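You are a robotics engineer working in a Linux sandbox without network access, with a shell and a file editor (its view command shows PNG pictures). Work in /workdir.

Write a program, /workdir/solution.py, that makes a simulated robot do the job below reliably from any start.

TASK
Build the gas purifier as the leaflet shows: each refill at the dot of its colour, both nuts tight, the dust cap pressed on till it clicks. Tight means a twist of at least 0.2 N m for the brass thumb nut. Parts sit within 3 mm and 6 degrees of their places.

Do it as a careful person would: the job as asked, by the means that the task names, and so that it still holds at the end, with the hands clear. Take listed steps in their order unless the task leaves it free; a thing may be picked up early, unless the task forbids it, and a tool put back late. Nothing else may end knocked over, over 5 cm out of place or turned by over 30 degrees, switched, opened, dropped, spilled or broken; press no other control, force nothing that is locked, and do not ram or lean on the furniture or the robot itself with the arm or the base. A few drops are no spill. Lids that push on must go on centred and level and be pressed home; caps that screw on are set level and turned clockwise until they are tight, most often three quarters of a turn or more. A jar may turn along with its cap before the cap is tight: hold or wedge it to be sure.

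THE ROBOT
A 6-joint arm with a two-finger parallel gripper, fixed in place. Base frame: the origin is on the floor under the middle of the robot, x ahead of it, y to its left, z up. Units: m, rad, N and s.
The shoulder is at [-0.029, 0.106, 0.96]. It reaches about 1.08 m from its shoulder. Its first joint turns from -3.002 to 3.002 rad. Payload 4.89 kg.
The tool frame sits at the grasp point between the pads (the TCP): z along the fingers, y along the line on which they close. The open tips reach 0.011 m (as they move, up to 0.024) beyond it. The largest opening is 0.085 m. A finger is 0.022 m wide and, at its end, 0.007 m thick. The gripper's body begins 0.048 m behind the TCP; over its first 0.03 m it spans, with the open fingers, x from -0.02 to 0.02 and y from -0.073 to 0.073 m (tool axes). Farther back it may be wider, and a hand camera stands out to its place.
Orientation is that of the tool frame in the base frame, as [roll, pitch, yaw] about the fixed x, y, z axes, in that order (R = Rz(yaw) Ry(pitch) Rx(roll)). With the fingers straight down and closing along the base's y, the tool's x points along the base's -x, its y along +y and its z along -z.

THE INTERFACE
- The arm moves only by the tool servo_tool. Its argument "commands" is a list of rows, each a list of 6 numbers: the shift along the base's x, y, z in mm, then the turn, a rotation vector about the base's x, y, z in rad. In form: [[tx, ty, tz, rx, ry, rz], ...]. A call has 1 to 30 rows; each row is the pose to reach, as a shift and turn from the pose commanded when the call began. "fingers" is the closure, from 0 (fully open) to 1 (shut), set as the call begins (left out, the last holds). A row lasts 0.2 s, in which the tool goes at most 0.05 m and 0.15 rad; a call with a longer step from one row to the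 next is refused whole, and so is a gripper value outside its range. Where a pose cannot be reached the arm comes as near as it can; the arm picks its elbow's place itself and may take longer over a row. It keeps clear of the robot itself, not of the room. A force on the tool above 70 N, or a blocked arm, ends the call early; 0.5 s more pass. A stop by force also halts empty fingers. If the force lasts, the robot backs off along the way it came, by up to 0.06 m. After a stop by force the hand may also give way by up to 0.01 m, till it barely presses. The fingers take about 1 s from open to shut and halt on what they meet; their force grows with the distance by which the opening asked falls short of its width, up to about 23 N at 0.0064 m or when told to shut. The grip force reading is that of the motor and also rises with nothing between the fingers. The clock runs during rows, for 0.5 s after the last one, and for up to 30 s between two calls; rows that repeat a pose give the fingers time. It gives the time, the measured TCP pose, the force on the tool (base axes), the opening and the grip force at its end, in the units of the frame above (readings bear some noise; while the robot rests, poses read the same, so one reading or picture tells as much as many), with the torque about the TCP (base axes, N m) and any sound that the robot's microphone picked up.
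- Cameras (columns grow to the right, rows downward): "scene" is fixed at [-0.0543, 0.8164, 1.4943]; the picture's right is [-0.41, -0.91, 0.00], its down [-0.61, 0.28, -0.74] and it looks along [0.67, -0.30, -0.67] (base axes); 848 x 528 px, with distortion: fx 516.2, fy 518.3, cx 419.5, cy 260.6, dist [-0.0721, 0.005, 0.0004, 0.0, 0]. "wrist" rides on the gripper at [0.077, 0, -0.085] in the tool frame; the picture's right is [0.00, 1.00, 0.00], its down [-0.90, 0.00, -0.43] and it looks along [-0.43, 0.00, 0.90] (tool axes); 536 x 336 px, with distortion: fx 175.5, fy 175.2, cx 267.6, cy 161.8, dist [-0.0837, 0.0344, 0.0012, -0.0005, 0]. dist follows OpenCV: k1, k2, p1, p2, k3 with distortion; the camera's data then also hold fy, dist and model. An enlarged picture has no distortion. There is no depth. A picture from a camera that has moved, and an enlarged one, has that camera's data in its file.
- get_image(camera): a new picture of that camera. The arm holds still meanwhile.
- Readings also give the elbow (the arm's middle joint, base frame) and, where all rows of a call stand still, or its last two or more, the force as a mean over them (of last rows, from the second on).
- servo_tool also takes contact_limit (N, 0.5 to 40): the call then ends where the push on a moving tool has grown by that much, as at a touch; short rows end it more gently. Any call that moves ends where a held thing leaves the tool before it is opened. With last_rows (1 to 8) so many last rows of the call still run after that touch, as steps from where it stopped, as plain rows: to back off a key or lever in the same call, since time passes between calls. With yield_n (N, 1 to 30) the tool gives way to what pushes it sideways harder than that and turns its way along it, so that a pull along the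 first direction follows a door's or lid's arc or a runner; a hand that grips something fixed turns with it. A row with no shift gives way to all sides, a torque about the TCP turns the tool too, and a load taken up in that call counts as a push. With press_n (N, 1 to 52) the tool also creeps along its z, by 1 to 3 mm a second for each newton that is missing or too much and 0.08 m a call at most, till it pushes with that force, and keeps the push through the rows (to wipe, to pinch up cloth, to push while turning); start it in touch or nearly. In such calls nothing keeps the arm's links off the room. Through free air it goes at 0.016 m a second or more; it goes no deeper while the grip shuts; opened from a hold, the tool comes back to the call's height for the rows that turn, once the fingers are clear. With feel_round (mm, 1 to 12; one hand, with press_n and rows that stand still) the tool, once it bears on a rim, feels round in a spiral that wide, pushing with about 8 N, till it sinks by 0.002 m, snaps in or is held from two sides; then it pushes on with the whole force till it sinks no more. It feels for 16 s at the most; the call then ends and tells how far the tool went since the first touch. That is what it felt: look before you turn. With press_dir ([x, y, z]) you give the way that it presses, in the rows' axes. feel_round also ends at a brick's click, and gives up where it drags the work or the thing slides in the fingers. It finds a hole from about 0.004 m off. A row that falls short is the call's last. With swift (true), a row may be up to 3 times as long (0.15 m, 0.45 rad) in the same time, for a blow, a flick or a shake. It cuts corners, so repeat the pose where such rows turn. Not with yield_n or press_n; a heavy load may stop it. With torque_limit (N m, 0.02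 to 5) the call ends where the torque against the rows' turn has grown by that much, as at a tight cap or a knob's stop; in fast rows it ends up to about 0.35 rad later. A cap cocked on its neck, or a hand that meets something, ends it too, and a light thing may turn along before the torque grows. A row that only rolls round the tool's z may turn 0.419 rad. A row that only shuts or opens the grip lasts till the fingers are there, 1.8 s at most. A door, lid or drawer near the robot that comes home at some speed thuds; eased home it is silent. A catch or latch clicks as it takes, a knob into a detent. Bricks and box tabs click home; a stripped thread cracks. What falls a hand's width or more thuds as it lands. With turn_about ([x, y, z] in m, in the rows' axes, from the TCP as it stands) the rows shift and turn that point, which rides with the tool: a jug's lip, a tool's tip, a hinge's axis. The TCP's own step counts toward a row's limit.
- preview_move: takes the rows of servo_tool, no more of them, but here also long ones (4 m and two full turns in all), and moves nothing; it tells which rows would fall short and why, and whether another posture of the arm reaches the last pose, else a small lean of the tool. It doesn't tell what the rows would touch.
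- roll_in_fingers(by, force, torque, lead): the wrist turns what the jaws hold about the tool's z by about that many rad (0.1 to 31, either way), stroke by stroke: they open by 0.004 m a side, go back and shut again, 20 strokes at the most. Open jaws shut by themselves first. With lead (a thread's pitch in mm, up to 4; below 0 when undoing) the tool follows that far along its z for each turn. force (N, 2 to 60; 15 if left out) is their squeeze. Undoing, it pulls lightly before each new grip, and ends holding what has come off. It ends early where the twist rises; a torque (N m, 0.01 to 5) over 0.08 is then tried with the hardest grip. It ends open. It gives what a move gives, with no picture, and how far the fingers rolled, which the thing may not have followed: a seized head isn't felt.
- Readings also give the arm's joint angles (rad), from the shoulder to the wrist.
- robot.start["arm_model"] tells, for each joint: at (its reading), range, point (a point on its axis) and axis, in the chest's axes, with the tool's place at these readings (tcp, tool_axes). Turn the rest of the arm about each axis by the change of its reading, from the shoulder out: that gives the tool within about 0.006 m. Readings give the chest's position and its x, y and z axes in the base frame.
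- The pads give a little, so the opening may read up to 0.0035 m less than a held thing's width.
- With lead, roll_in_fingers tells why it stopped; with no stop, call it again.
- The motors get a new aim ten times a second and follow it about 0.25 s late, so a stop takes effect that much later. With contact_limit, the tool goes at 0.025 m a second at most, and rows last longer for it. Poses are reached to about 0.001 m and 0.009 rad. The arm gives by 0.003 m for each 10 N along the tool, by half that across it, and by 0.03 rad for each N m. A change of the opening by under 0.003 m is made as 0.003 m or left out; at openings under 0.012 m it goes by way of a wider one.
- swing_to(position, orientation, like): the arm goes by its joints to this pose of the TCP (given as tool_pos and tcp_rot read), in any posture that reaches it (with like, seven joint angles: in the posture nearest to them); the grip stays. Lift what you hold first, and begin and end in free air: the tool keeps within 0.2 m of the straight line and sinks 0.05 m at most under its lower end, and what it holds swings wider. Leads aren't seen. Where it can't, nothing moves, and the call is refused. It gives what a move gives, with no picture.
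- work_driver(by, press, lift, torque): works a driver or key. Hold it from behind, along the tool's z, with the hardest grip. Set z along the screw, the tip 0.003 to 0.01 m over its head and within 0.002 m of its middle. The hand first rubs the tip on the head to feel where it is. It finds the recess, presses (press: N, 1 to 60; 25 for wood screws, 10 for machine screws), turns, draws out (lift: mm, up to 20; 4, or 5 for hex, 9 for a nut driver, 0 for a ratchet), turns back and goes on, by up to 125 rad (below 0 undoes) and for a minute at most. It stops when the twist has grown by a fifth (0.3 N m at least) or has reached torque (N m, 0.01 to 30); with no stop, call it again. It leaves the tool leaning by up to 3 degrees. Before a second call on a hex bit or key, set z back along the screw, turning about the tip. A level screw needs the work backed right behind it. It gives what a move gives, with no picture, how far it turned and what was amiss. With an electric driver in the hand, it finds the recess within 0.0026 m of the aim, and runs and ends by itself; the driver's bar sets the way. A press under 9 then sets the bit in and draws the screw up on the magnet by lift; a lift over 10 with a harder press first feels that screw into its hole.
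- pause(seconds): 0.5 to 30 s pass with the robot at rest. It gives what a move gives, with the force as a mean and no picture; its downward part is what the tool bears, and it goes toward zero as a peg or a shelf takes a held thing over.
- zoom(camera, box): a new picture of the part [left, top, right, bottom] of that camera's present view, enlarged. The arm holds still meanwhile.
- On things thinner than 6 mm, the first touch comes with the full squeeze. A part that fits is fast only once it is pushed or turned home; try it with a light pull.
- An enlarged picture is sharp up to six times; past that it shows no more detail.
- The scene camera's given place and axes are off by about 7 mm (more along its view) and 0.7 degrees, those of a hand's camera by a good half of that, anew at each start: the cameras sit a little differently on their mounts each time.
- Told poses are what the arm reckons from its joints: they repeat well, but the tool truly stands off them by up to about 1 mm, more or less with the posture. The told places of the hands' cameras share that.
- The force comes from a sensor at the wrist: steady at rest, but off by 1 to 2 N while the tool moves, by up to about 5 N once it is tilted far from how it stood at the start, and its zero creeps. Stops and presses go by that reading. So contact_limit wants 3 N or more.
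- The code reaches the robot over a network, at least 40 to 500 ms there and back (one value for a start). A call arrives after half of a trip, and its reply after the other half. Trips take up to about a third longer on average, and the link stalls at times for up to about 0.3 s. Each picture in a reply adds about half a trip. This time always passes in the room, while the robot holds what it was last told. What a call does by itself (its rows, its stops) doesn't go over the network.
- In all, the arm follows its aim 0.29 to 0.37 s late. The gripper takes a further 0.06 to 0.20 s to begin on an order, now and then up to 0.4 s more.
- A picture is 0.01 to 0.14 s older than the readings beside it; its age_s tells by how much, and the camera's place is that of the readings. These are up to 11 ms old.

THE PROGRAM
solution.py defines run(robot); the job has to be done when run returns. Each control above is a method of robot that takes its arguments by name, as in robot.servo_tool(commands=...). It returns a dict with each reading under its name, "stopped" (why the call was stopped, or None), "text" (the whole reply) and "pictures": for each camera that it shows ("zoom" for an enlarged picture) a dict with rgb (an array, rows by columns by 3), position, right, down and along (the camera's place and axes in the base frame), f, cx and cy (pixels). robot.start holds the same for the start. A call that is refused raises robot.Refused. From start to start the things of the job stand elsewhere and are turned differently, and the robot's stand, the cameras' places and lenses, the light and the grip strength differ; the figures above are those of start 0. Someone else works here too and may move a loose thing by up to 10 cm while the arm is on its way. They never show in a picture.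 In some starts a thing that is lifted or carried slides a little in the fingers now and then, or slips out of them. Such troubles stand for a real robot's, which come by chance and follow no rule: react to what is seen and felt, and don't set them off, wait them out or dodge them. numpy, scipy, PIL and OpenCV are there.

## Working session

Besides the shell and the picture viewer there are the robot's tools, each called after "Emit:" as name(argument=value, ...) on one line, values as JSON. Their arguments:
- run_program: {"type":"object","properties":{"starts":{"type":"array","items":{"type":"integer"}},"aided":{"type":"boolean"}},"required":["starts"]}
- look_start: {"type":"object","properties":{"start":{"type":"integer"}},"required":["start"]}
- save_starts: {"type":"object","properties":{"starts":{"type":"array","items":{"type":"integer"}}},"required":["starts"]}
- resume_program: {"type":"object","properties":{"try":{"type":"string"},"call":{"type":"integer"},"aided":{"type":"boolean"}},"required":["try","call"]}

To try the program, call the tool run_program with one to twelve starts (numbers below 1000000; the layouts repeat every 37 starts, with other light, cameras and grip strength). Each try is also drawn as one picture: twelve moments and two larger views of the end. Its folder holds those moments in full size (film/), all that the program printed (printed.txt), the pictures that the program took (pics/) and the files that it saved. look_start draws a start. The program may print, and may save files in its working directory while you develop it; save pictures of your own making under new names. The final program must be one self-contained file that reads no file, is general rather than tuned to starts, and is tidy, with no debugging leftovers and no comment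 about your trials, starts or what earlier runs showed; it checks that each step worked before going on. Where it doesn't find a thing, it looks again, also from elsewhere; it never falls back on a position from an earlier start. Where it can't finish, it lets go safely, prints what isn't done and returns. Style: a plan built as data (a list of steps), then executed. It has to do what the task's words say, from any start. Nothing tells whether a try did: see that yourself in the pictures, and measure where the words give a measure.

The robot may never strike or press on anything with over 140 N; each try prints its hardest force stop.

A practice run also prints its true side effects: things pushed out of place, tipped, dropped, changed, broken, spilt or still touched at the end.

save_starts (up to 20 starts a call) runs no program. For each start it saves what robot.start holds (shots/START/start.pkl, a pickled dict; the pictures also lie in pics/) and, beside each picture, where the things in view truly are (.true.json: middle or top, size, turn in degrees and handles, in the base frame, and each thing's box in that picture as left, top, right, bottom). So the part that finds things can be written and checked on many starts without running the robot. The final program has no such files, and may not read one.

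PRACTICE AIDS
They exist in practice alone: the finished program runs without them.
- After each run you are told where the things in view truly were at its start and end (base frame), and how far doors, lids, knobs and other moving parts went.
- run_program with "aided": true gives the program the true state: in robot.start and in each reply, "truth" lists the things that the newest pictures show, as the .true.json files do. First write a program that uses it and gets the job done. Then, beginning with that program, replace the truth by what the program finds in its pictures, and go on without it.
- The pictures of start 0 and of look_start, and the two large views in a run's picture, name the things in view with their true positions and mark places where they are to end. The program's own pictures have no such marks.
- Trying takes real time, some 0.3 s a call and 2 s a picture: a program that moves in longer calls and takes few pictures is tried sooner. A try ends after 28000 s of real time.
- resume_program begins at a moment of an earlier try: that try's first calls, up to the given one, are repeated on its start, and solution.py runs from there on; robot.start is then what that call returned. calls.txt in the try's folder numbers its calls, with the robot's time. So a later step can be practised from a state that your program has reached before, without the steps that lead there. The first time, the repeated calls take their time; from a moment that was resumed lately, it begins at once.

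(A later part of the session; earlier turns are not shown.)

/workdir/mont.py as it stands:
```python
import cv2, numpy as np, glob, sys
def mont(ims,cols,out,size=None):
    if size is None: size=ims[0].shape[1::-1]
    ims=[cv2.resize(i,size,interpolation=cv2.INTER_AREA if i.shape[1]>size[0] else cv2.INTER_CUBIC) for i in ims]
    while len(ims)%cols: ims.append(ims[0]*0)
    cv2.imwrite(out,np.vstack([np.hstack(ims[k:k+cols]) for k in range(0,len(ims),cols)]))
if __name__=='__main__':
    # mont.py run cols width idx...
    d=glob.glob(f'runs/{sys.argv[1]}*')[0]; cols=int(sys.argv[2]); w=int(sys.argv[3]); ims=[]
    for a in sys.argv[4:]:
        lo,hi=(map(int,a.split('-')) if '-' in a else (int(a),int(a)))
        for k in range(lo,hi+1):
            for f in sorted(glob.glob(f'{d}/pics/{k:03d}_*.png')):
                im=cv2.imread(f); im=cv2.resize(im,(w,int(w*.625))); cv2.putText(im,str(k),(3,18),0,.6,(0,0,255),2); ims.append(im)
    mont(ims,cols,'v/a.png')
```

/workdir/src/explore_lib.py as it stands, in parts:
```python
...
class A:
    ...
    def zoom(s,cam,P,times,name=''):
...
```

View /workdir/v/a.png

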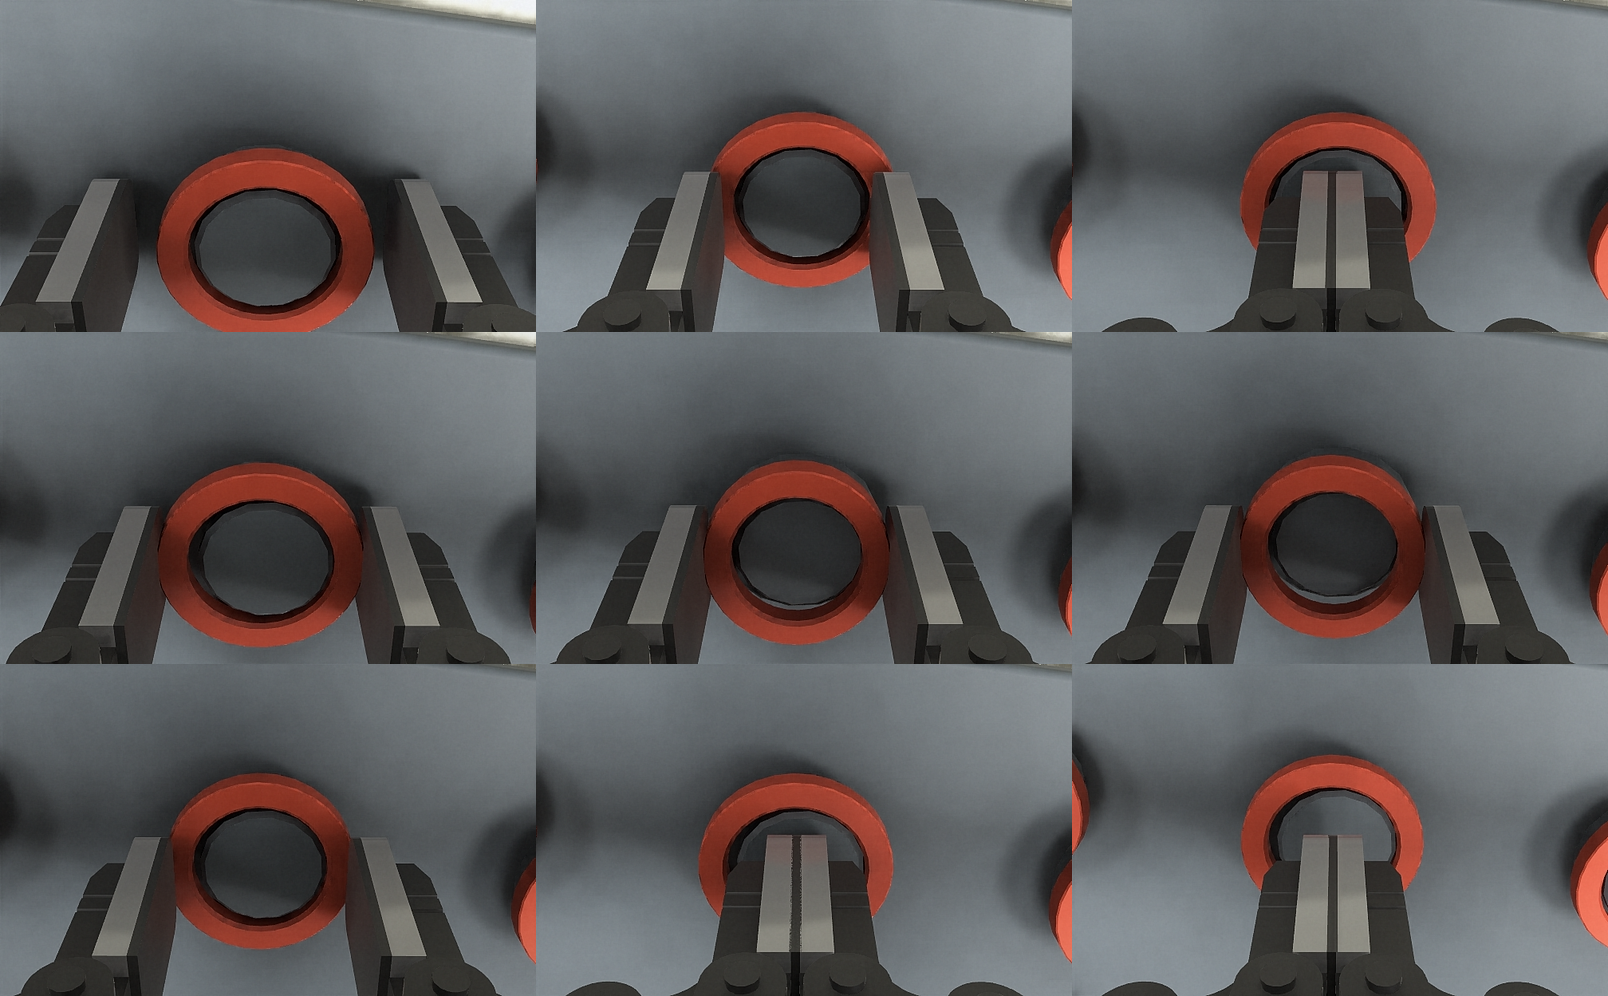

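```bash
cd /workdir && cat > solution.py <<'EOF'
import numpy as np
def run(robot):
    def sv(rows,**k):
        r=robot.servo_tool(commands=rows,**k); print(r['t'],r['tool_pos'],r['opening'],r['grasp_force'],r['contact_force'],r['torque'],(r['stopped'] or '')[:50]); return r
    def pic(): robot.zoom(camera='wrist',box=[198,130,338,218])
    def to(z): 
        r=robot.servo_tool(commands=[[0]*6]); d=(z-r['tool_pos'][2])*1000; return sv([[0,0,d,0,0,0]]*3)
    to(.7887); sv([[0]*6]*2,fingers=1-0.0388/0.085); pic()
    for k in range(3):
        sv([[0,0,2,0,0,0]]*2); pic()
    sv([[0,0,10,0,0,0]]*2); pic()
    sv([[0,0,45,0,0,0],[0,0,90,0,0,0]]); pic()
    robot.zoom(camera='wrist',box=[218,80,318,143])
    sv([[45,0,0,0,0,0],[90,0,0,0,0,0],[45,0,0,0,0,0],[0,0,0,0,0,0],[0,45,0,0,0,0],[0,0,0,0,0,0],[0,0,-45,0,0,0],[0,0,-70,0,0,0]]); pic()
    sv([[0]*6]*2,fingers=1-0.033/0.085); pic()
    sv([[0]*6]*2,fingers=1-0.027/0.085); pic()
    sv([[0]*6]*2,fingers=1-0.020/0.085); pic()
    sv([[0]*6]*2,fingers=1-0.039/0.085); pic()
EOF
```

```text
(no output)
```

Emit:
resume_program(try="012_start0", call=81, aided=true)

```text
start 0: the program ran to its end; ended at 164 s after 25 calls; force stops 0; side effects: none; picture: runs/015_start0/film.png
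truly, at the start (base frame, m): purifier base middle [0.662, 0.518, 0.838], turned 160.0 degrees; red seal ring middle [0.316, 0.699, 0.768], turned -48.0 degrees; bronze frit middle [0.368, 0.745, 0.768], turned -48.0 degrees; blue moisture refill middle [0.569, 0.732, 0.794], turned -38.0 degrees; clear sleeve middle [0.893, 0.386, 0.809], turned 33.0 degrees; sleeve head middle [0.779, 0.374, 0.772], turned 81.0 degrees; red seal ring middle [0.366, 0.643, 0.768], turned -48.0 degrees; bronze frit middle [0.418, 0.689, 0.768], turned -48.0 degrees; green oxygen refill middle [0.494, 0.809, 0.794], turned -31.0 degrees; clear sleeve middle [0.989, 0.42, 0.801], turned 163.0 degrees; sleeve head middle [0.859, 0.308, 0.772], turned -45.0 degrees; red seal ring middle [0.416, 0.587, 0.768], turned -48.0 degrees; bronze frit middle [0.468, 0.634, 0.768], turned -48.0 degrees; black hydrocarbon refill middle [0.517, 0.755, 0.794], turned 144.0 degrees; clear sleeve middle [0.929, 0.48, 0.801], turned -27.0 degrees; sleeve head middle [0.912, 0.255, 0.772], turned -45.0 degrees
truly, at the end (base frame, m): purifier base middle [0.662, 0.518, 0.838], turned 160.0 degrees; red seal ring middle [0.316, 0.699, 0.768], turned -48.0 degrees; bronze frit middle [0.368, 0.745, 0.768], turned -48.0 degrees; blue moisture refill middle [0.569, 0.732, 0.794], turned -38.0 degrees; clear sleeve middle [0.893, 0.386, 0.809], turned 33.0 degrees; sleeve head middle [0.779, 0.374, 0.772], turned 81.0 degrees; red seal ring middle [0.368, 0.64, 0.769], turned -51.0 degrees; bronze frit middle [0.418, 0.689, 0.768], turned -48.0 degrees; green oxygen refill middle [0.494, 0.809, 0.794], turned -31.0 degrees; clear sleeve middle [0.989, 0.42, 0.801], turned 163.0 degrees; sleeve head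 middle [0.859, 0.308, 0.772], turned -45.0 degrees; red seal ring middle [0.416, 0.587, 0.768], turned -48.0 degrees; bronze frit middle [0.468, 0.634, 0.768], turned -48.0 degrees; black hydrocarbon refill middle [0.517, 0.755, 0.794], turned 144.0 degrees; clear sleeve middle [0.929, 0.48, 0.801], turned -27.0 degrees; sleeve head middle [0.912, 0.255, 0.772], turned -45.0 degrees
147.8 [0.3666, 0.642, 0.7881] 0.0499 0.0 [1.1, -0.3, 0.5] [0.03, 0.17, 0.01] 
149.1 [0.3666, 0.6421, 0.7881] 0.0398 1.6 [1.0, -0.3, 0.3] [0.02, 0.17, 0.01] 
150.3 [0.3667, 0.6422, 0.7902] 0.0398 0.0 [1.0, -0.5, 0.5] [0.04, 0.16, 0.01] 
151.6 [0.3666, 0.6422, 0.7925] 0.0398 1.0 [1.1, 0.2, 0.4] [-0.05, 0.17, 0.01] 
152.8 [0.3667, 0.6422, 0.7943] 0.0398 1.0 [1.0, 0.1, 0.1] [-0.03, 0.17, 0.0] 
154.1 [0.3665, 0.6422, 0.8045] 0.0398 0.6 [0.6, 0.5, -0.2] [-0.11, 0.1, 0.0] 
155.3 [0.3664, 0.6417, 0.8943] 0.0398 0.8 [1.3, -0.2, 0.3] [0.0, 0.21, 0.0] 
157.8 [0.3668, 0.6421, 0.8244] 0.0398 0.8 [1.0, 0.3, 0.2] [-0.07, 0.16, 0.01] 
159.5 [0.3667, 0.642, 0.8243] 0.0335 0.0 [0.9, 0.2, 0.3] [-0.06, 0.14, 0.01] 
160.9 [0.3667, 0.642, 0.8243] 0.0273 0.1 [0.8, 0.3, 0.2] [-0.07, 0.14, 0.01] 
162.3 [0.3667, 0.642, 0.8243] 0.0203 0.0 [0.9, 0.4, 0.1] [-0.09, 0.14, 0.01] 
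164.0 [0.3667, 0.642, 0.8243] 0.0394 0.1 [1.0, 0.4, 0.1] [-0.08, 0.16, 0.01]
```

```bash
cd /workdir && python3 - <<'EOF'
import cv2,glob
from mont import mont
F=sorted(glob.glob('runs/015_start0/pics/*zoom.png'))
mont([cv2.imread(f) for f in F],3,'v/a.png')
EOF
```

```text
(no output)
```

View /workdir/v/a.png

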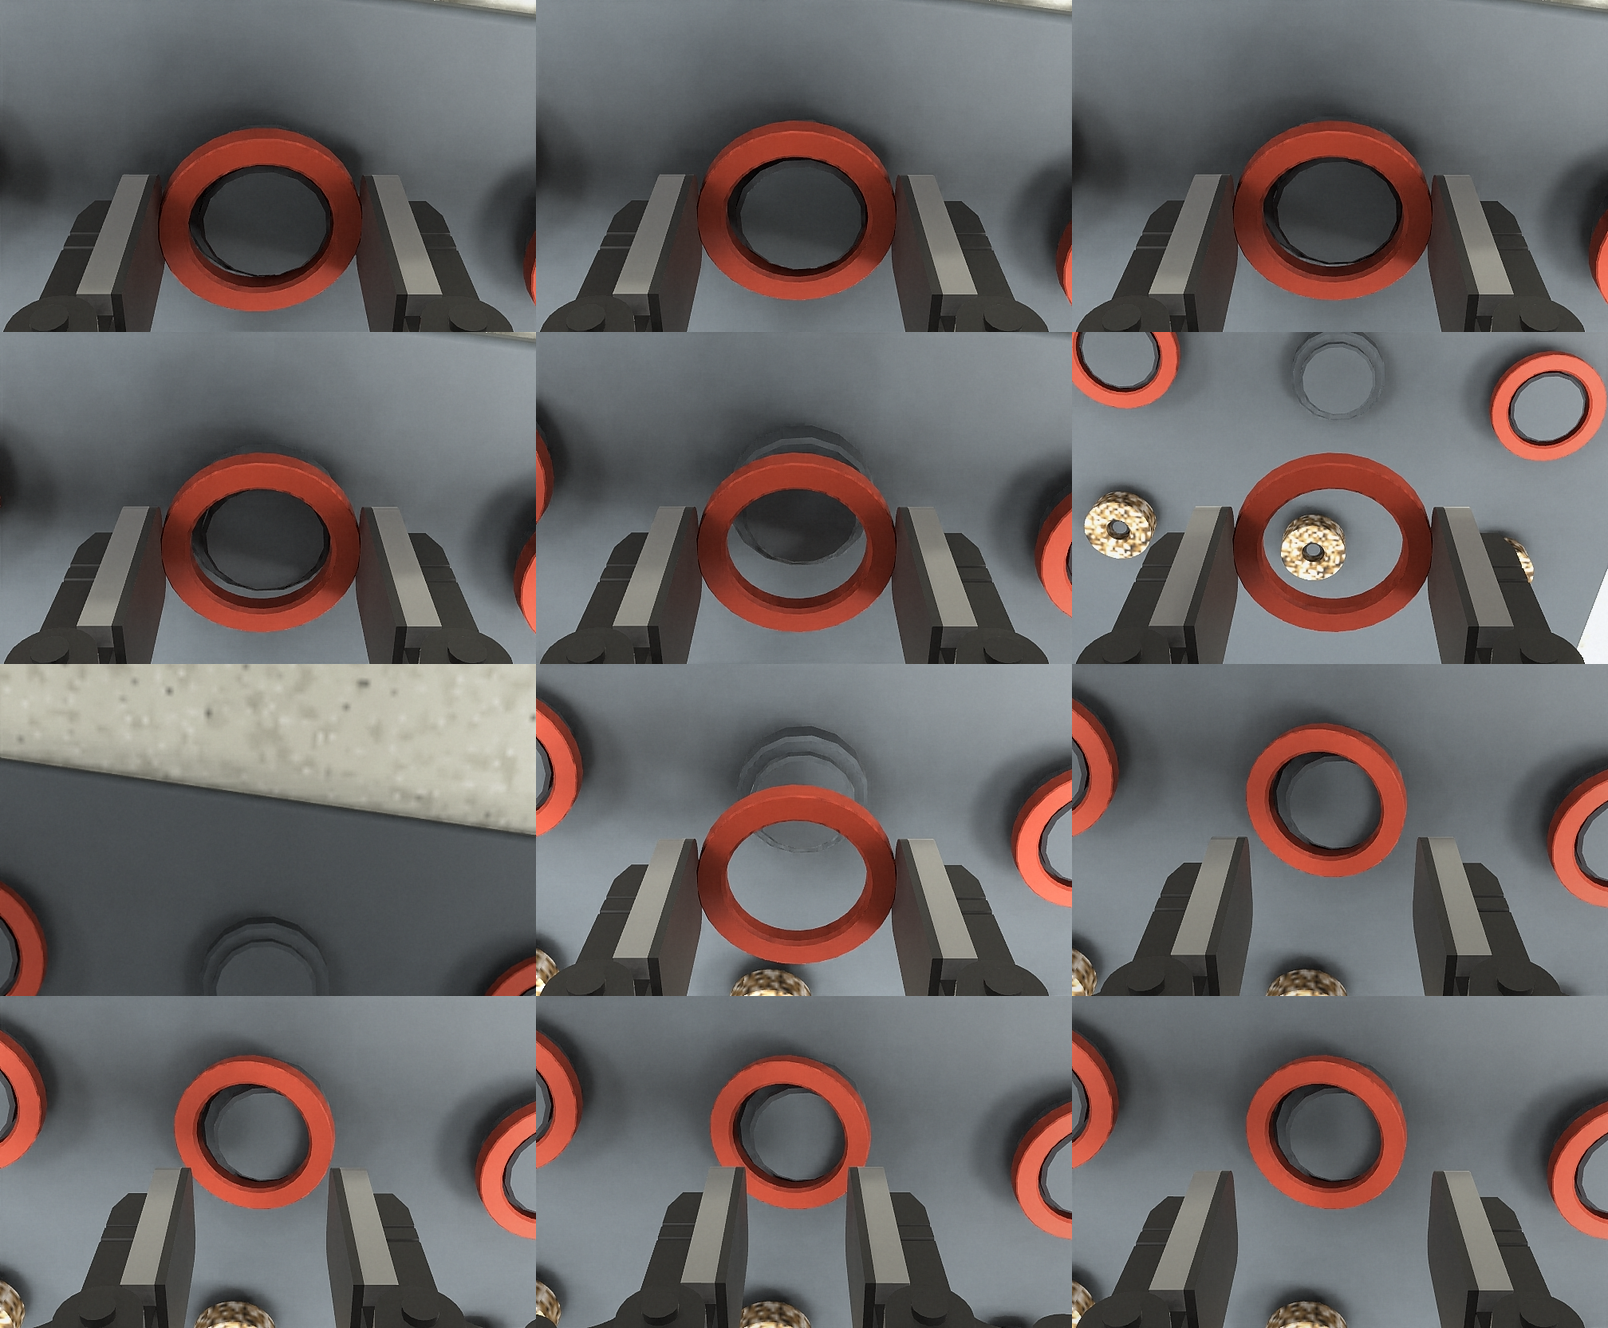

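```bash
cd /workdir && cat > solution.py <<'EOF'
import numpy as np
def run(robot):
    def sv(rows,**k): return robot.servo_tool(commands=rows,**k)
    def pic(): robot.zoom(camera='wrist',box=[198,130,338,218])
    R=[robot.start]
    def to(z,n=3,**k):
        p=np.array(R[0]['tool_pos']); d=(np.array([.3667,.6421,z])-p)*1000
        R[0]=r=sv([list(d*(i+1)/n)+[0,0,0] for i in range(n)]+[list(d)+[0,0,0]],**k); return r
    f=lambda r:'%.1f/%.1fN%s'%(r['opening']*1000,r['grasp_force'],' LEFT' if r['stopped'] else '')
    for z,ask in [(.7855,39.2),(.7855,38.4),(.7885,38.4),(.7855,38.),(.7885,38.),(.7855,37.5),(.7885,37.5),(.7855,37),(.7885,37),(.7835,36),(.7835,34)]:
        to(.797); r0=to(z); a=R[0]=sv([[0]*6]*2,fingers=1-ask/85)
        b=to(z+.012); c=R[0]=robot.pause(seconds=2); pic(); d=to(z+.001); R[0]=sv([[0]*6]*2,fingers=1-50/85)
        print(z,ask,r0['tool_pos'][2],f(a),f(b),f(c),f(d),d['contact_force'])
EOF
```

```text
(no output)
```

Emit:
resume_program(try="012_start0", call=81, aided=true)

```text
start 0: the program ran to its end; ended at 276 s after 88 calls; force stops 0; side effects: none; picture: runs/016_start0/film.png
truly, at the start (base frame, m): purifier base middle [0.662, 0.518, 0.838], turned 160.0 degrees; red seal ring middle [0.316, 0.699, 0.768], turned -48.0 degrees; bronze frit middle [0.368, 0.745, 0.768], turned -48.0 degrees; blue moisture refill middle [0.569, 0.732, 0.794], turned -38.0 degrees; clear sleeve middle [0.893, 0.386, 0.809], turned 33.0 degrees; sleeve head middle [0.779, 0.374, 0.772], turned 81.0 degrees; red seal ring middle [0.366, 0.643, 0.768], turned -48.0 degrees; bronze frit middle [0.418, 0.689, 0.768], turned -48.0 degrees; green oxygen refill middle [0.494, 0.809, 0.794], turned -31.0 degrees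; clear sleeve middle [0.989, 0.42, 0.801], turned 163.0 degrees; sleeve head middle [0.859, 0.308, 0.772], turned -45.0 degrees; red seal ring middle [0.416, 0.587, 0.768], turned -48.0 degrees; bronze frit middle [0.468, 0.634, 0.768], turned -48.0 degrees; black hydrocarbon refill middle [0.517, 0.755, 0.794], turned 144.0 degrees; clear sleeve middle [0.929, 0.48, 0.801], turned -27.0 degrees; sleeve head middle [0.912, 0.255, 0.772], turned -45.0 degrees
truly, at the end (base frame, m): purifier base middle [0.662, 0.518, 0.838], turned 160.0 degrees; red seal ring middle [0.316, 0.699, 0.768], turned -48.0 degrees; bronze frit middle [0.368, 0.745, 0.768], turned -48.0 degrees; blue moisture refill middle [0.569, 0.732, 0.794], turned -38.0 degrees; clear sleeve middle [0.893, 0.386, 0.809], turned 33.0 degrees; sleeve head middle [0.779, 0.374, 0.772], turned 81.0 degrees; red seal ring middle [0.37, 0.639, 0.768], turned -54.0 degrees; bronze frit middle [0.418, 0.69, 0.768], turned -48.0 degrees; green oxygen refill middle [0.494, 0.809, 0.794], turned -31.0 degrees; clear sleeve middle [0.989, 0.42, 0.801], turned 163.0 degrees; sleeve head middle [0.859, 0.308, 0.772], turned -45.0 degrees; red seal ring middle [0.416, 0.587, 0.768], turned -48.0 degrees; black hydrocarbon refill middle [0.516, 0.755, 0.794], turned 144.0 degrees; clear sleeve middle [0.929, 0.48, 0.801], turned -27.0 degrees; sleeve head middle [0.912, 0.255, 0.772], turned -45.0 degrees; teal clamp bar middle [0.712, 0.24, 0.765], turned -40.0 degrees
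0.7855 39.2 0.785 39.8/0.6N 39.8/0.2N 39.8/1.0N 39.8/1.2N [0.7, 1.0, 1.1]
0.7855 38.4 0.786 39.8/2.2N 38.6/1.0N 39.4/1.5N 39.4/0.8N [2.7, -0.5, 0.7]
0.7885 38.4 0.7886 38.6/0.1N 39.4/0.1N 39.4/0.0N 38.6/0.0N [0.7, -0.3, 0.4]
0.7855 38.0 0.7856 37.8/0.1N 37.8/0.1N 37.8/0.0N 37.8/0.1N [0.7, -0.1, 0.4]
0.7885 38.0 0.7877 37.8/0.1N 37.8/0.0N 37.8/0.2N 37.8/0.2N [0.7, 0.4, 1.1]
0.7855 37.5 0.7858 37.8/0.9N 37.8/0.1N 37.8/0.1N 37.8/0.2N [0.5, 0.7, 1.2]
0.7885 37.5 0.7888 37.8/0.1N 37.8/0.0N 37.8/0.1N 37.8/0.1N [1.4, 0.2, 0.8]
0.7855 37 0.7858 37.1/0.9N 36.7/0.1N 36.7/0.0N 36.7/0.1N [0.5, 1.1, 0.8]
0.7885 37 0.7885 36.7/0.2N 36.7/0.1N 36.7/0.0N 36.7/0.0N [1.6, 0.6, 0.0]
0.7835 36 0.7836 39.4/5.6N 36.3/0.1N 36.3/0.0N 36.7/1.1N [-0.5, 0.8, 3.2]
0.7835 34 0.7837 37.8/8.8N 33.9/0.1N 33.9/0.1N 34.3/1.3N [0.2, -0.1, 6.8]
```

```bash
cd /workdir && python3 - <<'EOF'
import cv2,glob
from mont import mont
F=sorted(glob.glob('runs/016_start0/pics/*zoom.png'))
mont([cv2.imread(f) for f in F],4,'v/a.png',(400,248))
EOF
```

```text
(no output)
```

View /workdir/v/a.png

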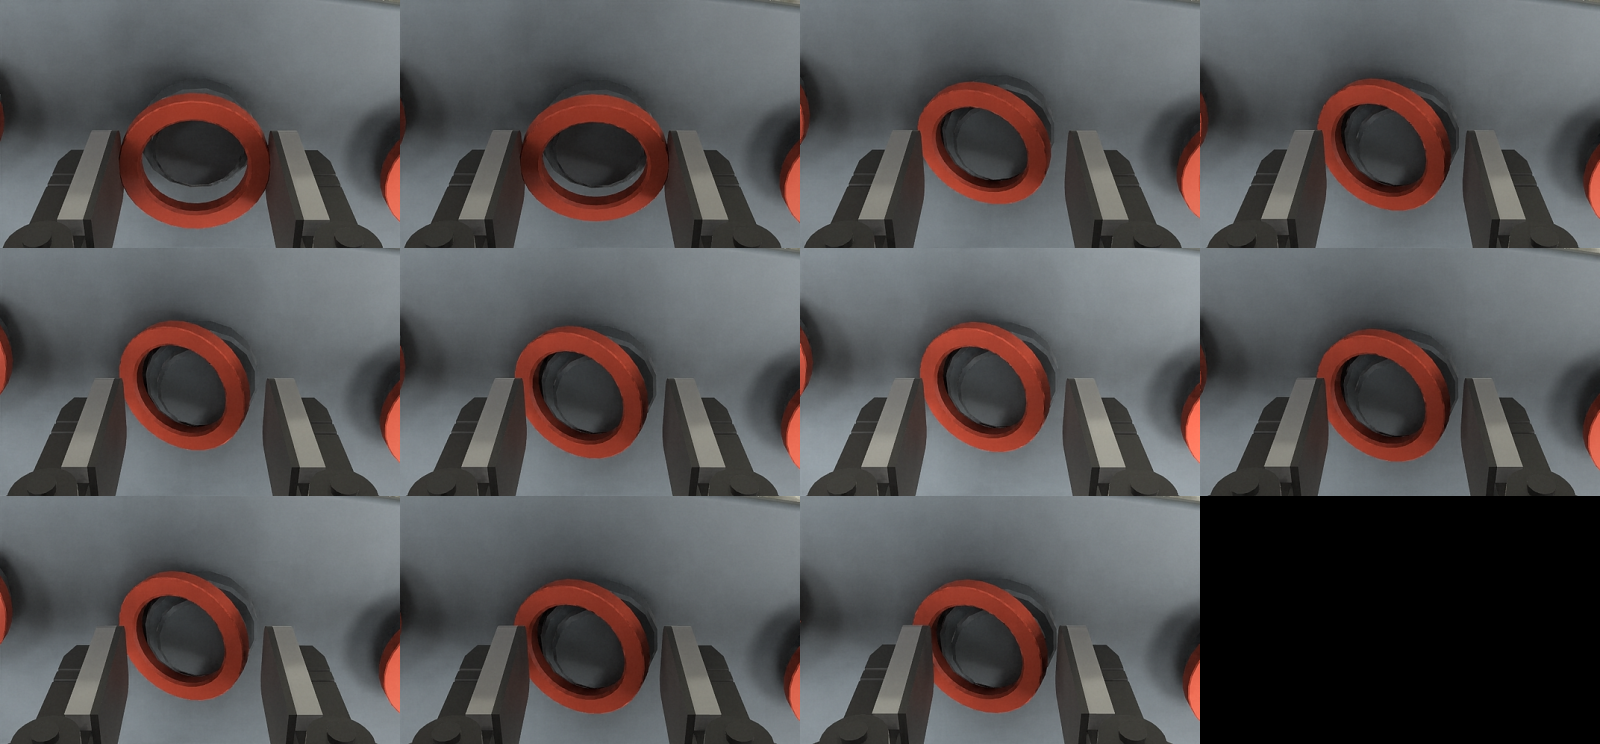

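```bash
cd /workdir && cat > solution.py <<'EOF'
import numpy as np
def run(robot):
    def sv(rows,**k): return robot.servo_tool(commands=rows,**k)
    def pic(): robot.zoom(camera='wrist',box=[198,130,338,218])
    R=[robot.start]
    def to(xy,z,n=3,**k):
        p=np.array(R[0]['tool_pos']); d=(np.array([*xy,z])-p)*1000
        R[0]=r=sv([list(d*(i+1)/n)+[0,0,0] for i in range(n)]+[list(d)+[0,0,0]],**k); return r
    f=lambda r:'%.1f/%.1fN%s'%(r['opening']*1000,r['grasp_force'],' LEFT' if r['stopped'] else '')
    for xy,z,ask in [((.3667,.6421),.7855,38.),((.4169,.5863),.7855,37.3),((.3166,.6979),.7855,36.5)]:
        to(xy,.81,4); r0=to(xy,z); a=R[0]=sv([[0]*6]*2,fingers=1-ask/85); pic()
        b=to(xy,z+.012,6); pic(); c=to(xy,z+.1,2); c=R[0]=robot.pause(seconds=3); pic(); d=to(xy,z+.012); pic(); to(xy,z); R[0]=sv([[0]*6]*2,fingers=1-50/85); to(xy,.81)
        print(z,ask,r0['tool_pos'][2],f(a),f(b),f(c),f(d),d['contact_force'])
EOF
```

```text
(no output)
```

Emit:
resume_program(try="012_start0", call=81, aided=true)

```text
start 0: the program ran to its end; ended at 199 s after 42 calls; force stops 0; side effects: none; picture: runs/017_start0/film.png
truly, at the start (base frame, m): purifier base middle [0.662, 0.518, 0.838], turned 160.0 degrees; red seal ring middle [0.316, 0.699, 0.768], turned -48.0 degrees; bronze frit middle [0.368, 0.745, 0.768], turned -48.0 degrees; blue moisture refill middle [0.569, 0.732, 0.794], turned -38.0 degrees; clear sleeve middle [0.893, 0.386, 0.809], turned 33.0 degrees; sleeve head middle [0.779, 0.374, 0.772], turned 81.0 degrees; red seal ring middle [0.366, 0.643, 0.768], turned -48.0 degrees; bronze frit middle [0.418, 0.689, 0.768], turned -48.0 degrees; green oxygen refill middle [0.494, 0.809, 0.794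], turned -31.0 degrees; clear sleeve middle [0.989, 0.42, 0.801], turned 163.0 degrees; sleeve head middle [0.859, 0.308, 0.772], turned -45.0 degrees; red seal ring middle [0.416, 0.587, 0.768], turned -48.0 degrees; bronze frit middle [0.468, 0.634, 0.768], turned -48.0 degrees; black hydrocarbon refill middle [0.517, 0.755, 0.794], turned 144.0 degrees; clear sleeve middle [0.929, 0.48, 0.801], turned -27.0 degrees; sleeve head middle [0.912, 0.255, 0.772], turned -45.0 degrees
truly, at the end (base frame, m): purifier base middle [0.662, 0.518, 0.838], turned 160.0 degrees; red seal ring middle [0.317, 0.697, 0.768], turned -52.0 degrees; bronze frit middle [0.368, 0.745, 0.768], turned -48.0 degrees; blue moisture refill middle [0.57, 0.732, 0.794], turned -38.0 degrees; clear sleeve middle [0.893, 0.386, 0.809], turned 33.0 degrees; sleeve head middle [0.779, 0.374, 0.772], turned 81.0 degrees; red seal ring middle [0.367, 0.642, 0.768], turned -49.0 degrees; bronze frit middle [0.419, 0.689, 0.768], turned -48.0 degrees; green oxygen refill middle [0.494, 0.808, 0.794], turned -30.0 degrees; clear sleeve middle [0.989, 0.42, 0.801], turned 163.0 degrees; sleeve head middle [0.859, 0.308, 0.772], turned -45.0 degrees; red seal ring middle [0.421, 0.585, 0.769], turned -51.0 degrees; bronze frit middle [0.469, 0.633, 0.768], turned -48.0 degrees; black hydrocarbon refill middle [0.517, 0.755, 0.794], turned 144.0 degrees; clear sleeve middle [0.929, 0.48, 0.801], turned -27.0 degrees; sleeve head middle [0.912, 0.255, 0.772], turned -45.0 degrees
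0.7855 38.0 0.7856 39.8/2.6N 38.6/1.2N LEFT 37.8/0.1N 37.8/0.0N [1.1, 0.1, 0.6]
0.7855 37.3 0.7853 39.8/4.3N 37.8/1.5N LEFT 37.1/0.0N 37.1/0.0N [1.0, 0.1, 0.2]
0.7855 36.5 0.7856 39.8/8.5N 35.9/0.8N LEFT 35.1/0.0N 35.1/0.0N [0.8, 0.7, 0.5]
```

```bash
cd /workdir && python3 - <<'EOF'
import cv2,glob
from mont import mont
F=sorted(glob.glob('runs/017_start0/pics/*zoom.png'))
mont([cv2.imread(f) for f in F],4,'v/a.png',(480,298))
EOF
```

```text
(no output)
```

View /workdir/v/a.png

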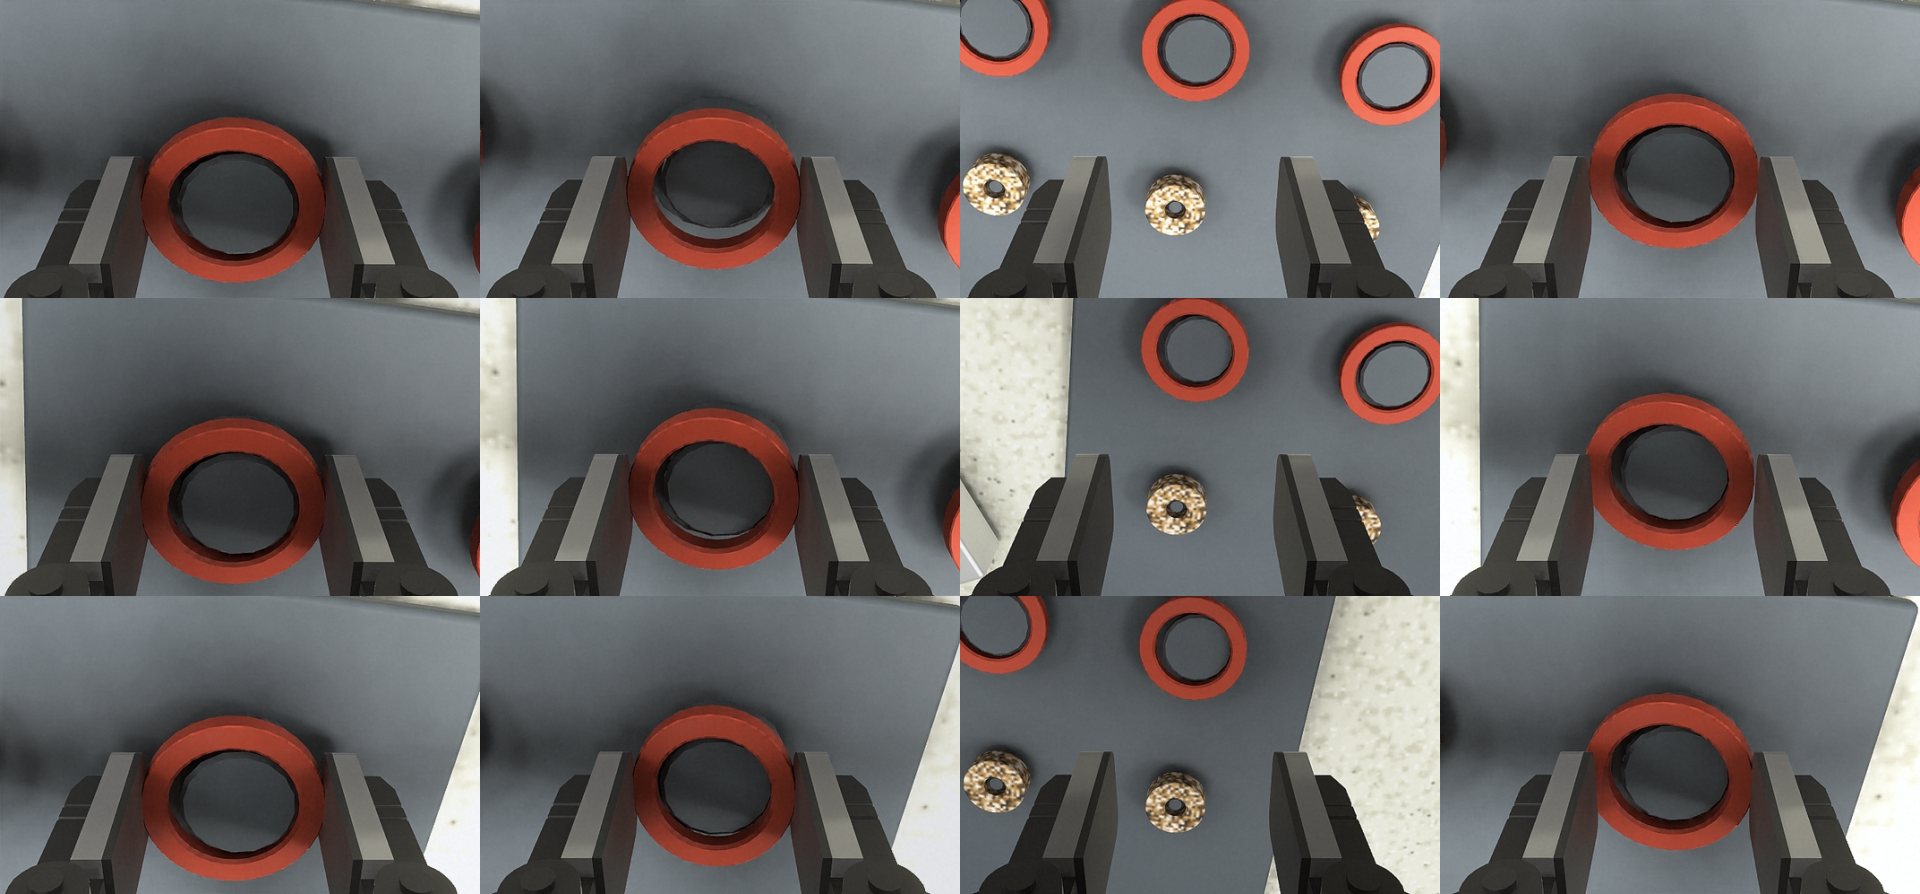

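```bash
cd /workdir && cat > solution.py <<'EOF'
import numpy as np
def run(robot):
    def sv(rows,**k): return robot.servo_tool(commands=rows,**k)
    def pic(): robot.zoom(camera='wrist',box=[198,140,338,228])
    R=[robot.start]
    def to(xy,z,n=3,**k):
        p=np.array(R[0]['tool_pos']); d=(np.array([*xy,z])-p)*1000
        R[0]=r=sv([list(d*(i+1)/n)+[0,0,0] for i in range(n)]+[list(d)+[0,0,0]],**k); return r
    f=lambda r:'z%.1f %.1f/%.1fN%s'%(r['tool_pos'][2]*1000,r['opening']*1000,r['grasp_force'],' LEFT' if r['stopped'] else '')
    for xy,z,ask in [((.3667,.6421),.782,37.5),((.4169,.5863),.782,32),((.3166,.6979),.782,0)]:
        to(xy,.81,4); r0=to(xy,z); a=R[0]=sv([[0]*6]*2,fingers=1-ask/85); out=[f(a)]
        R[0]=robot.pause(seconds=3); out.append(f(R[0]))
        for dz in (2,4,7,10,10,25):
            out.append(f(to(xy,z+dz/1000,1)))
            if dz>2: pic()
        print(ask,' | '.join(out)); to(xy,z+.008); R[0]=sv([[0]*6]*2,fingers=1-50/85); to(xy,.81)
EOF
```

```text
(no output)
```

Emit:
resume_program(try="012_start0", call=81, aided=true)

```text
start 0: the program ran to its end; ended at 211 s after 54 calls; force stops 0; side effects: none; picture: runs/018_start0/film.png
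truly, at the start (base frame, m): purifier base middle [0.662, 0.518, 0.838], turned 160.0 degrees; red seal ring middle [0.316, 0.699, 0.768], turned -48.0 degrees; bronze frit middle [0.368, 0.745, 0.768], turned -48.0 degrees; blue moisture refill middle [0.569, 0.732, 0.794], turned -38.0 degrees; clear sleeve middle [0.893, 0.386, 0.809], turned 33.0 degrees; sleeve head middle [0.779, 0.374, 0.772], turned 81.0 degrees; red seal ring middle [0.366, 0.643, 0.768], turned -48.0 degrees; bronze frit middle [0.418, 0.689, 0.768], turned -48.0 degrees; green oxygen refill middle [0.494, 0.809, 0.794], turned -31.0 degrees; clear sleeve middle [0.989, 0.42, 0.801], turned 163.0 degrees; sleeve head middle [0.859, 0.308, 0.772], turned -45.0 degrees; red seal ring middle [0.416, 0.587, 0.768], turned -48.0 degrees; bronze frit middle [0.468, 0.634, 0.768], turned -48.0 degrees; black hydrocarbon refill middle [0.517, 0.755, 0.794], turned 144.0 degrees; clear sleeve middle [0.929, 0.48, 0.801], turned -27.0 degrees; sleeve head middle [0.912, 0.255, 0.772], turned -45.0 degrees
truly, at the end (base frame, m): purifier base middle [0.662, 0.518, 0.838], turned 160.0 degrees; red seal ring middle [0.317, 0.697, 0.768], turned -52.0 degrees; bronze frit middle [0.369, 0.744, 0.768], turned -48.0 degrees; blue moisture refill middle [0.57, 0.732, 0.794], turned -38.0 degrees; clear sleeve middle [0.893, 0.386, 0.809], turned 33.0 degrees; sleeve head middle [0.779, 0.374, 0.772], turned 81.0 degrees; red seal ring middle [0.371, 0.637, 0.768], turned -48.0 degrees; bronze frit middle [0.42, 0.688, 0.768], turned -48.0 degrees; green oxygen refill middle [0.494, 0.808, 0.794], turned -30.0 degrees; clear sleeve middle [0.989, 0.42, 0.801], turned 163.0 degrees; sleeve head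 middle [0.859, 0.308, 0.772], turned -45.0 degrees; red seal ring middle [0.417, 0.586, 0.768], turned -48.0 degrees; bronze frit middle [0.47, 0.633, 0.768], turned -48.0 degrees; black hydrocarbon refill middle [0.517, 0.754, 0.794], turned 144.0 degrees; clear sleeve middle [0.929, 0.48, 0.801], turned -27.0 degrees; sleeve head middle [0.912, 0.255, 0.772], turned -45.0 degrees
37.5 z781.9 39.8/4.1N | z781.9 39.8/3.7N | z783.8 38.6/2.8N | z786.1 37.1/0.0N LEFT | z789.1 37.4/0.1N | z792.0 37.8/1.0N | z792.2 37.1/0.3N | z806.4 37.1/0.0N
32 z782.5 39.8/22.0N | z782.5 39.8/22.1N | z783.7 39.8/22.2N | z785.1 35.9/9.3N | z790.8 31.6/0.8N | z791.3 31.6/1.3N | z792.0 31.6/1.3N | z806.5 31.6/0.9N
0 z782.5 39.8/22.7N | z782.5 39.8/22.5N | z783.4 39.8/22.6N | z785.4 33.9/21.2N | z788.6 33.9/20.5N | z793.9 19.1/20.3N | z793.8 19.1/21.0N | z804.5 19.1/20.7N
```

```bash
cd /workdir && python3 - <<'EOF'
import cv2,glob
from mont import mont
F=sorted(glob.glob('runs/018_start0/pics/*zoom.png'))
mont([cv2.imread(f) for f in F],5,'v/a.png',(390,242))
EOF
```

```text
(no output)
```

View /workdir/v/a.png

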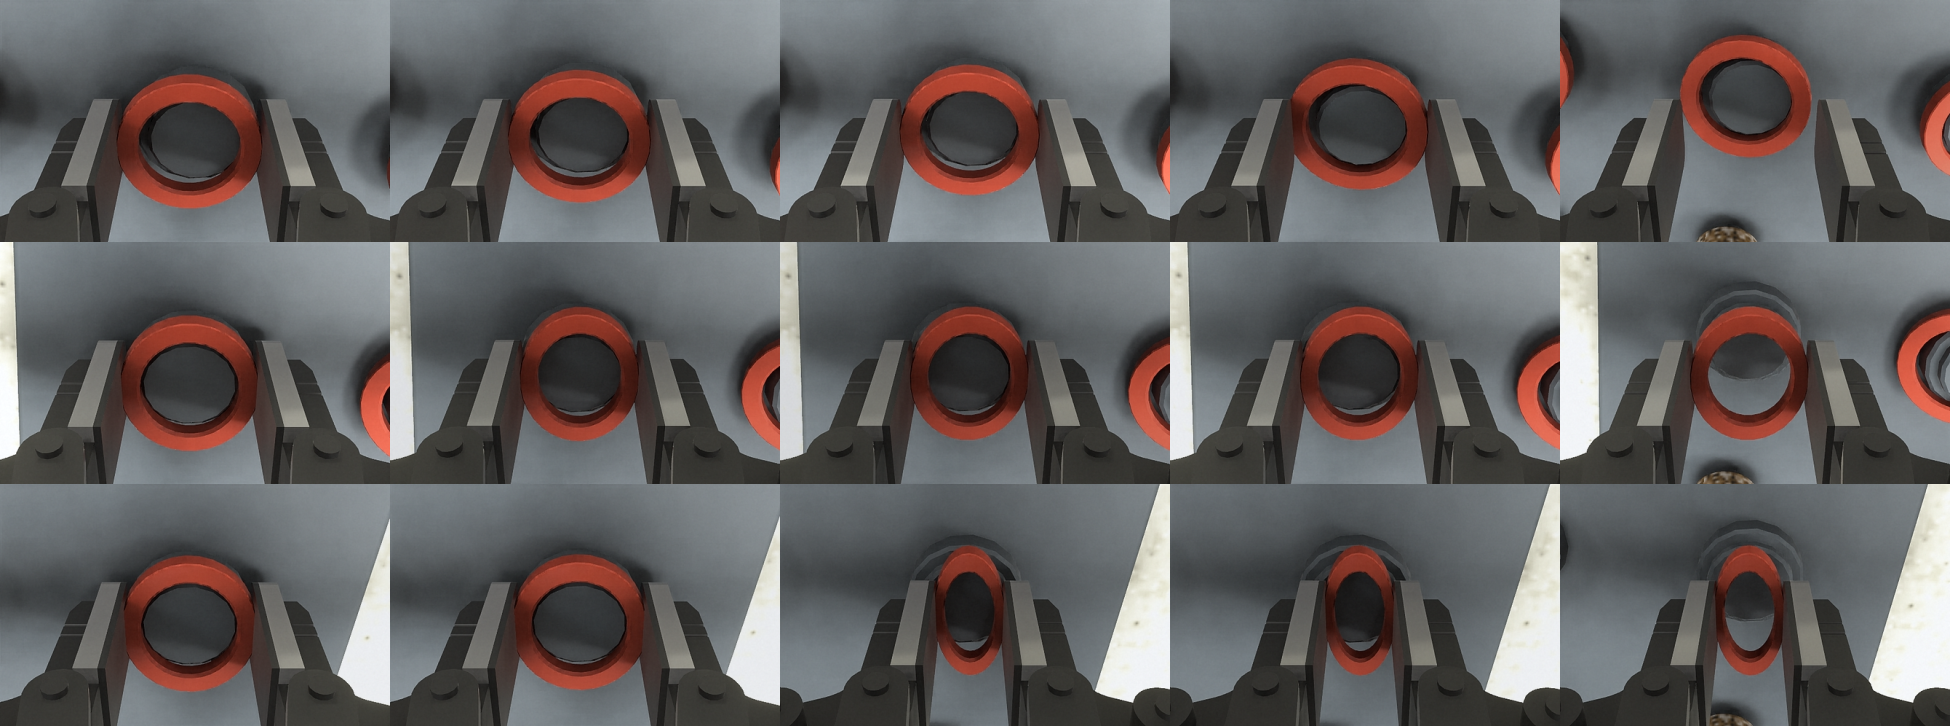

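```bash
cd /workdir && grep -h "found seal" runs/012_start[24]/log.txt; cat > solution.py <<'EOF'
import numpy as np
def run(robot):
    def sv(rows,**k): return robot.servo_tool(commands=rows,**k)
    def pic(): robot.zoom(camera='wrist',box=[198,140,338,228])
    R=[robot.start]
    def to(xy,z,n=3,**k):
        p=np.array(R[0]['tool_pos']); d=(np.array([*xy,z])-p)*1000
        R[0]=r=sv([list(d*(i+1)/n)+[0,0,0] for i in range(n)]+[list(d)+[0,0,0]],**k); return r
    f=lambda r:'z%.1f %.1f/%.1fN%s'%(r['tool_pos'][2]*1000,r['opening']*1000,r['grasp_force'],' LEFT' if r['stopped'] else '')
    p=np.array(robot.start['tool_pos'][:2]); d=np.array([.0528,-.0532])
    for xy,z,ask in [(p,.784,38.6),(p+d,.784,39.0),(p-d,.784,39.4)]:
        to(xy,.81,4); r0=to(xy,z); a=R[0]=sv([[0]*6]*2,fingers=1-ask/85); out=[f(a)]; pic()
        for k in range(2): R[0]=robot.pause(seconds=.5); out.append(f(R[0]))
        out.append(f(to(xy,z+.014,5))); pic(); out.append(f(to(xy,z+.1,2)))
        R[0]=sv([[45,0,0,0,0,.1],[90,0,0,0,0,.2],[45,0,0,0,0,.1],[0,0,0,0,0,0],[0,45,0,0,0,0],[0,0,0,0,0,0]]*4); out.append(f(R[0])); pic()
        out.append(f(to(xy,z+.014,3))); pic(); to(xy,z)
        print(ask,' | '.join(out)); R[0]=sv([[0]*6]*2,fingers=1-50/85); to(xy,.81)
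EOF
```

```text
  50.5 found seal ring 1.92 [382.56 644.51 768.30] 0.00
  50.5 found seal ring 1.90 [329.51 697.59 768.48] 0.00
  50.5 found seal ring 1.86 [435.40 591.57 767.91] 0.00
  58.6 found seal ring 1.91 [316.17 616.98 767.95] 0.00
  58.6 found seal ring 1.91 [264.69 671.46 767.58] 0.00
  58.6 found seal ring 1.90 [213.11 726.09 767.22] 0.00
```

Emit:
resume_program(try="012_start2", call=81, aided=true)

```text
start 2: the program ran to its end; ended at 214 s after 48 calls; force stops 0; side effects: none; picture: runs/019_start2/film.png
truly, at the start (base frame, m): purifier base middle [0.656, 0.51, 0.838], turned -65.0 degrees; red seal ring middle [0.331, 0.699, 0.768], turned -45.0 degrees; bronze frit middle [0.38, 0.749, 0.768], turned -45.0 degrees; blue moisture refill middle [0.55, 0.706, 0.794], turned -45.0 degrees; clear sleeve middle [0.98, 0.431, 0.801], turned -121.0 degrees; sleeve head middle [0.802, 0.398, 0.772], turned -118.0 degrees; red seal ring middle [0.384, 0.646, 0.768], turned -45.0 degrees; bronze frit middle [0.433, 0.695, 0.768], turned -45.0 degrees; green oxygen refill middle [0.468, 0.822, 0.794], turned -36.0 degrees; clear sleeve middle [0.806, 0.541, 0.801], turned 76.0 degrees; sleeve head middle [0.859, 0.308, 0.772], turned -45.0 degrees; red seal ring middle [0.437, 0.593, 0.768], turned -45.0 degrees; bronze frit middle [0.486, 0.642, 0.768], turned -45.0 degrees; black hydrocarbon refill middle [0.509, 0.778, 0.794], turned 168.0 degrees; clear sleeve middle [0.936, 0.32, 0.809], turned -101.0 degrees; sleeve head middle [0.912, 0.255, 0.772], turned -45.0 degrees
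truly, at the end (base frame, m): purifier base middle [0.656, 0.51, 0.838], turned -65.0 degrees; red seal ring middle [0.331, 0.699, 0.768], turned -46.0 degrees; bronze frit middle [0.38, 0.749, 0.768], turned -45.0 degrees; blue moisture refill middle [0.55, 0.706, 0.794], turned -45.0 degrees; clear sleeve middle [0.98, 0.431, 0.801], turned -121.0 degrees; red seal ring middle [0.388, 0.645, 0.769], turned -48.0 degrees; bronze frit middle [0.433, 0.695, 0.768], turned -45.0 degrees; green oxygen refill middle [0.468, 0.822, 0.794], turned -36.0 degrees; clear sleeve middle [0.806, 0.541, 0.801], turned 76.0 degrees; sleeve head middle [0.859, 0.308, 0.772], turned -45.0 degrees; red seal ring middle [0.428, 0.644, 0.76], turned -46.0 degrees; bronze frit middle [0.486, 0.642, 0.768], turned -45.0 degrees; black hydrocarbon refill middle [0.509, 0.778, 0.794], turned 168.0 degrees; clear sleeve middle [0.936, 0.32, 0.809], turned -101.0 degrees; sleeve head middle [0.912, 0.255, 0.772], turned -45.0 degrees; brass thumb nut middle [0.857, 0.237, 0.765], turned 144.0 degrees
38.6 z783.9 40.1/2.2N | z783.9 40.1/2.0N | z783.9 40.1/2.2N | z797.6 39.1/0.2N | z884.2 39.1/0.0N | z884.1 39.1/0.1N | z797.4 39.1/0.0N
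39.0 z783.9 40.1/0.9N | z783.9 40.1/0.6N | z783.9 40.1/0.5N | z798.3 39.6/0.4N | z883.8 39.6/0.5N | z884.3 39.6/0.0N | z797.5 39.6/0.0N
39.4 z784.6 39.6/0.2N | z784.6 39.6/0.9N | z784.6 39.6/0.5N | z797.8 39.6/0.4N | z884.1 39.6/0.2N | z883.8 39.6/0.8N | z798.2 39.6/0.8N
```

```bash
cd /workdir && python3 - <<'EOF'
import cv2,glob
from mont import mont
F=sorted(glob.glob('runs/019_start2/pics/*zoom.png'))
mont([cv2.imread(f) for f in F],4,'v/a.png',(420,260))
EOF
```

```text
(no output)
```

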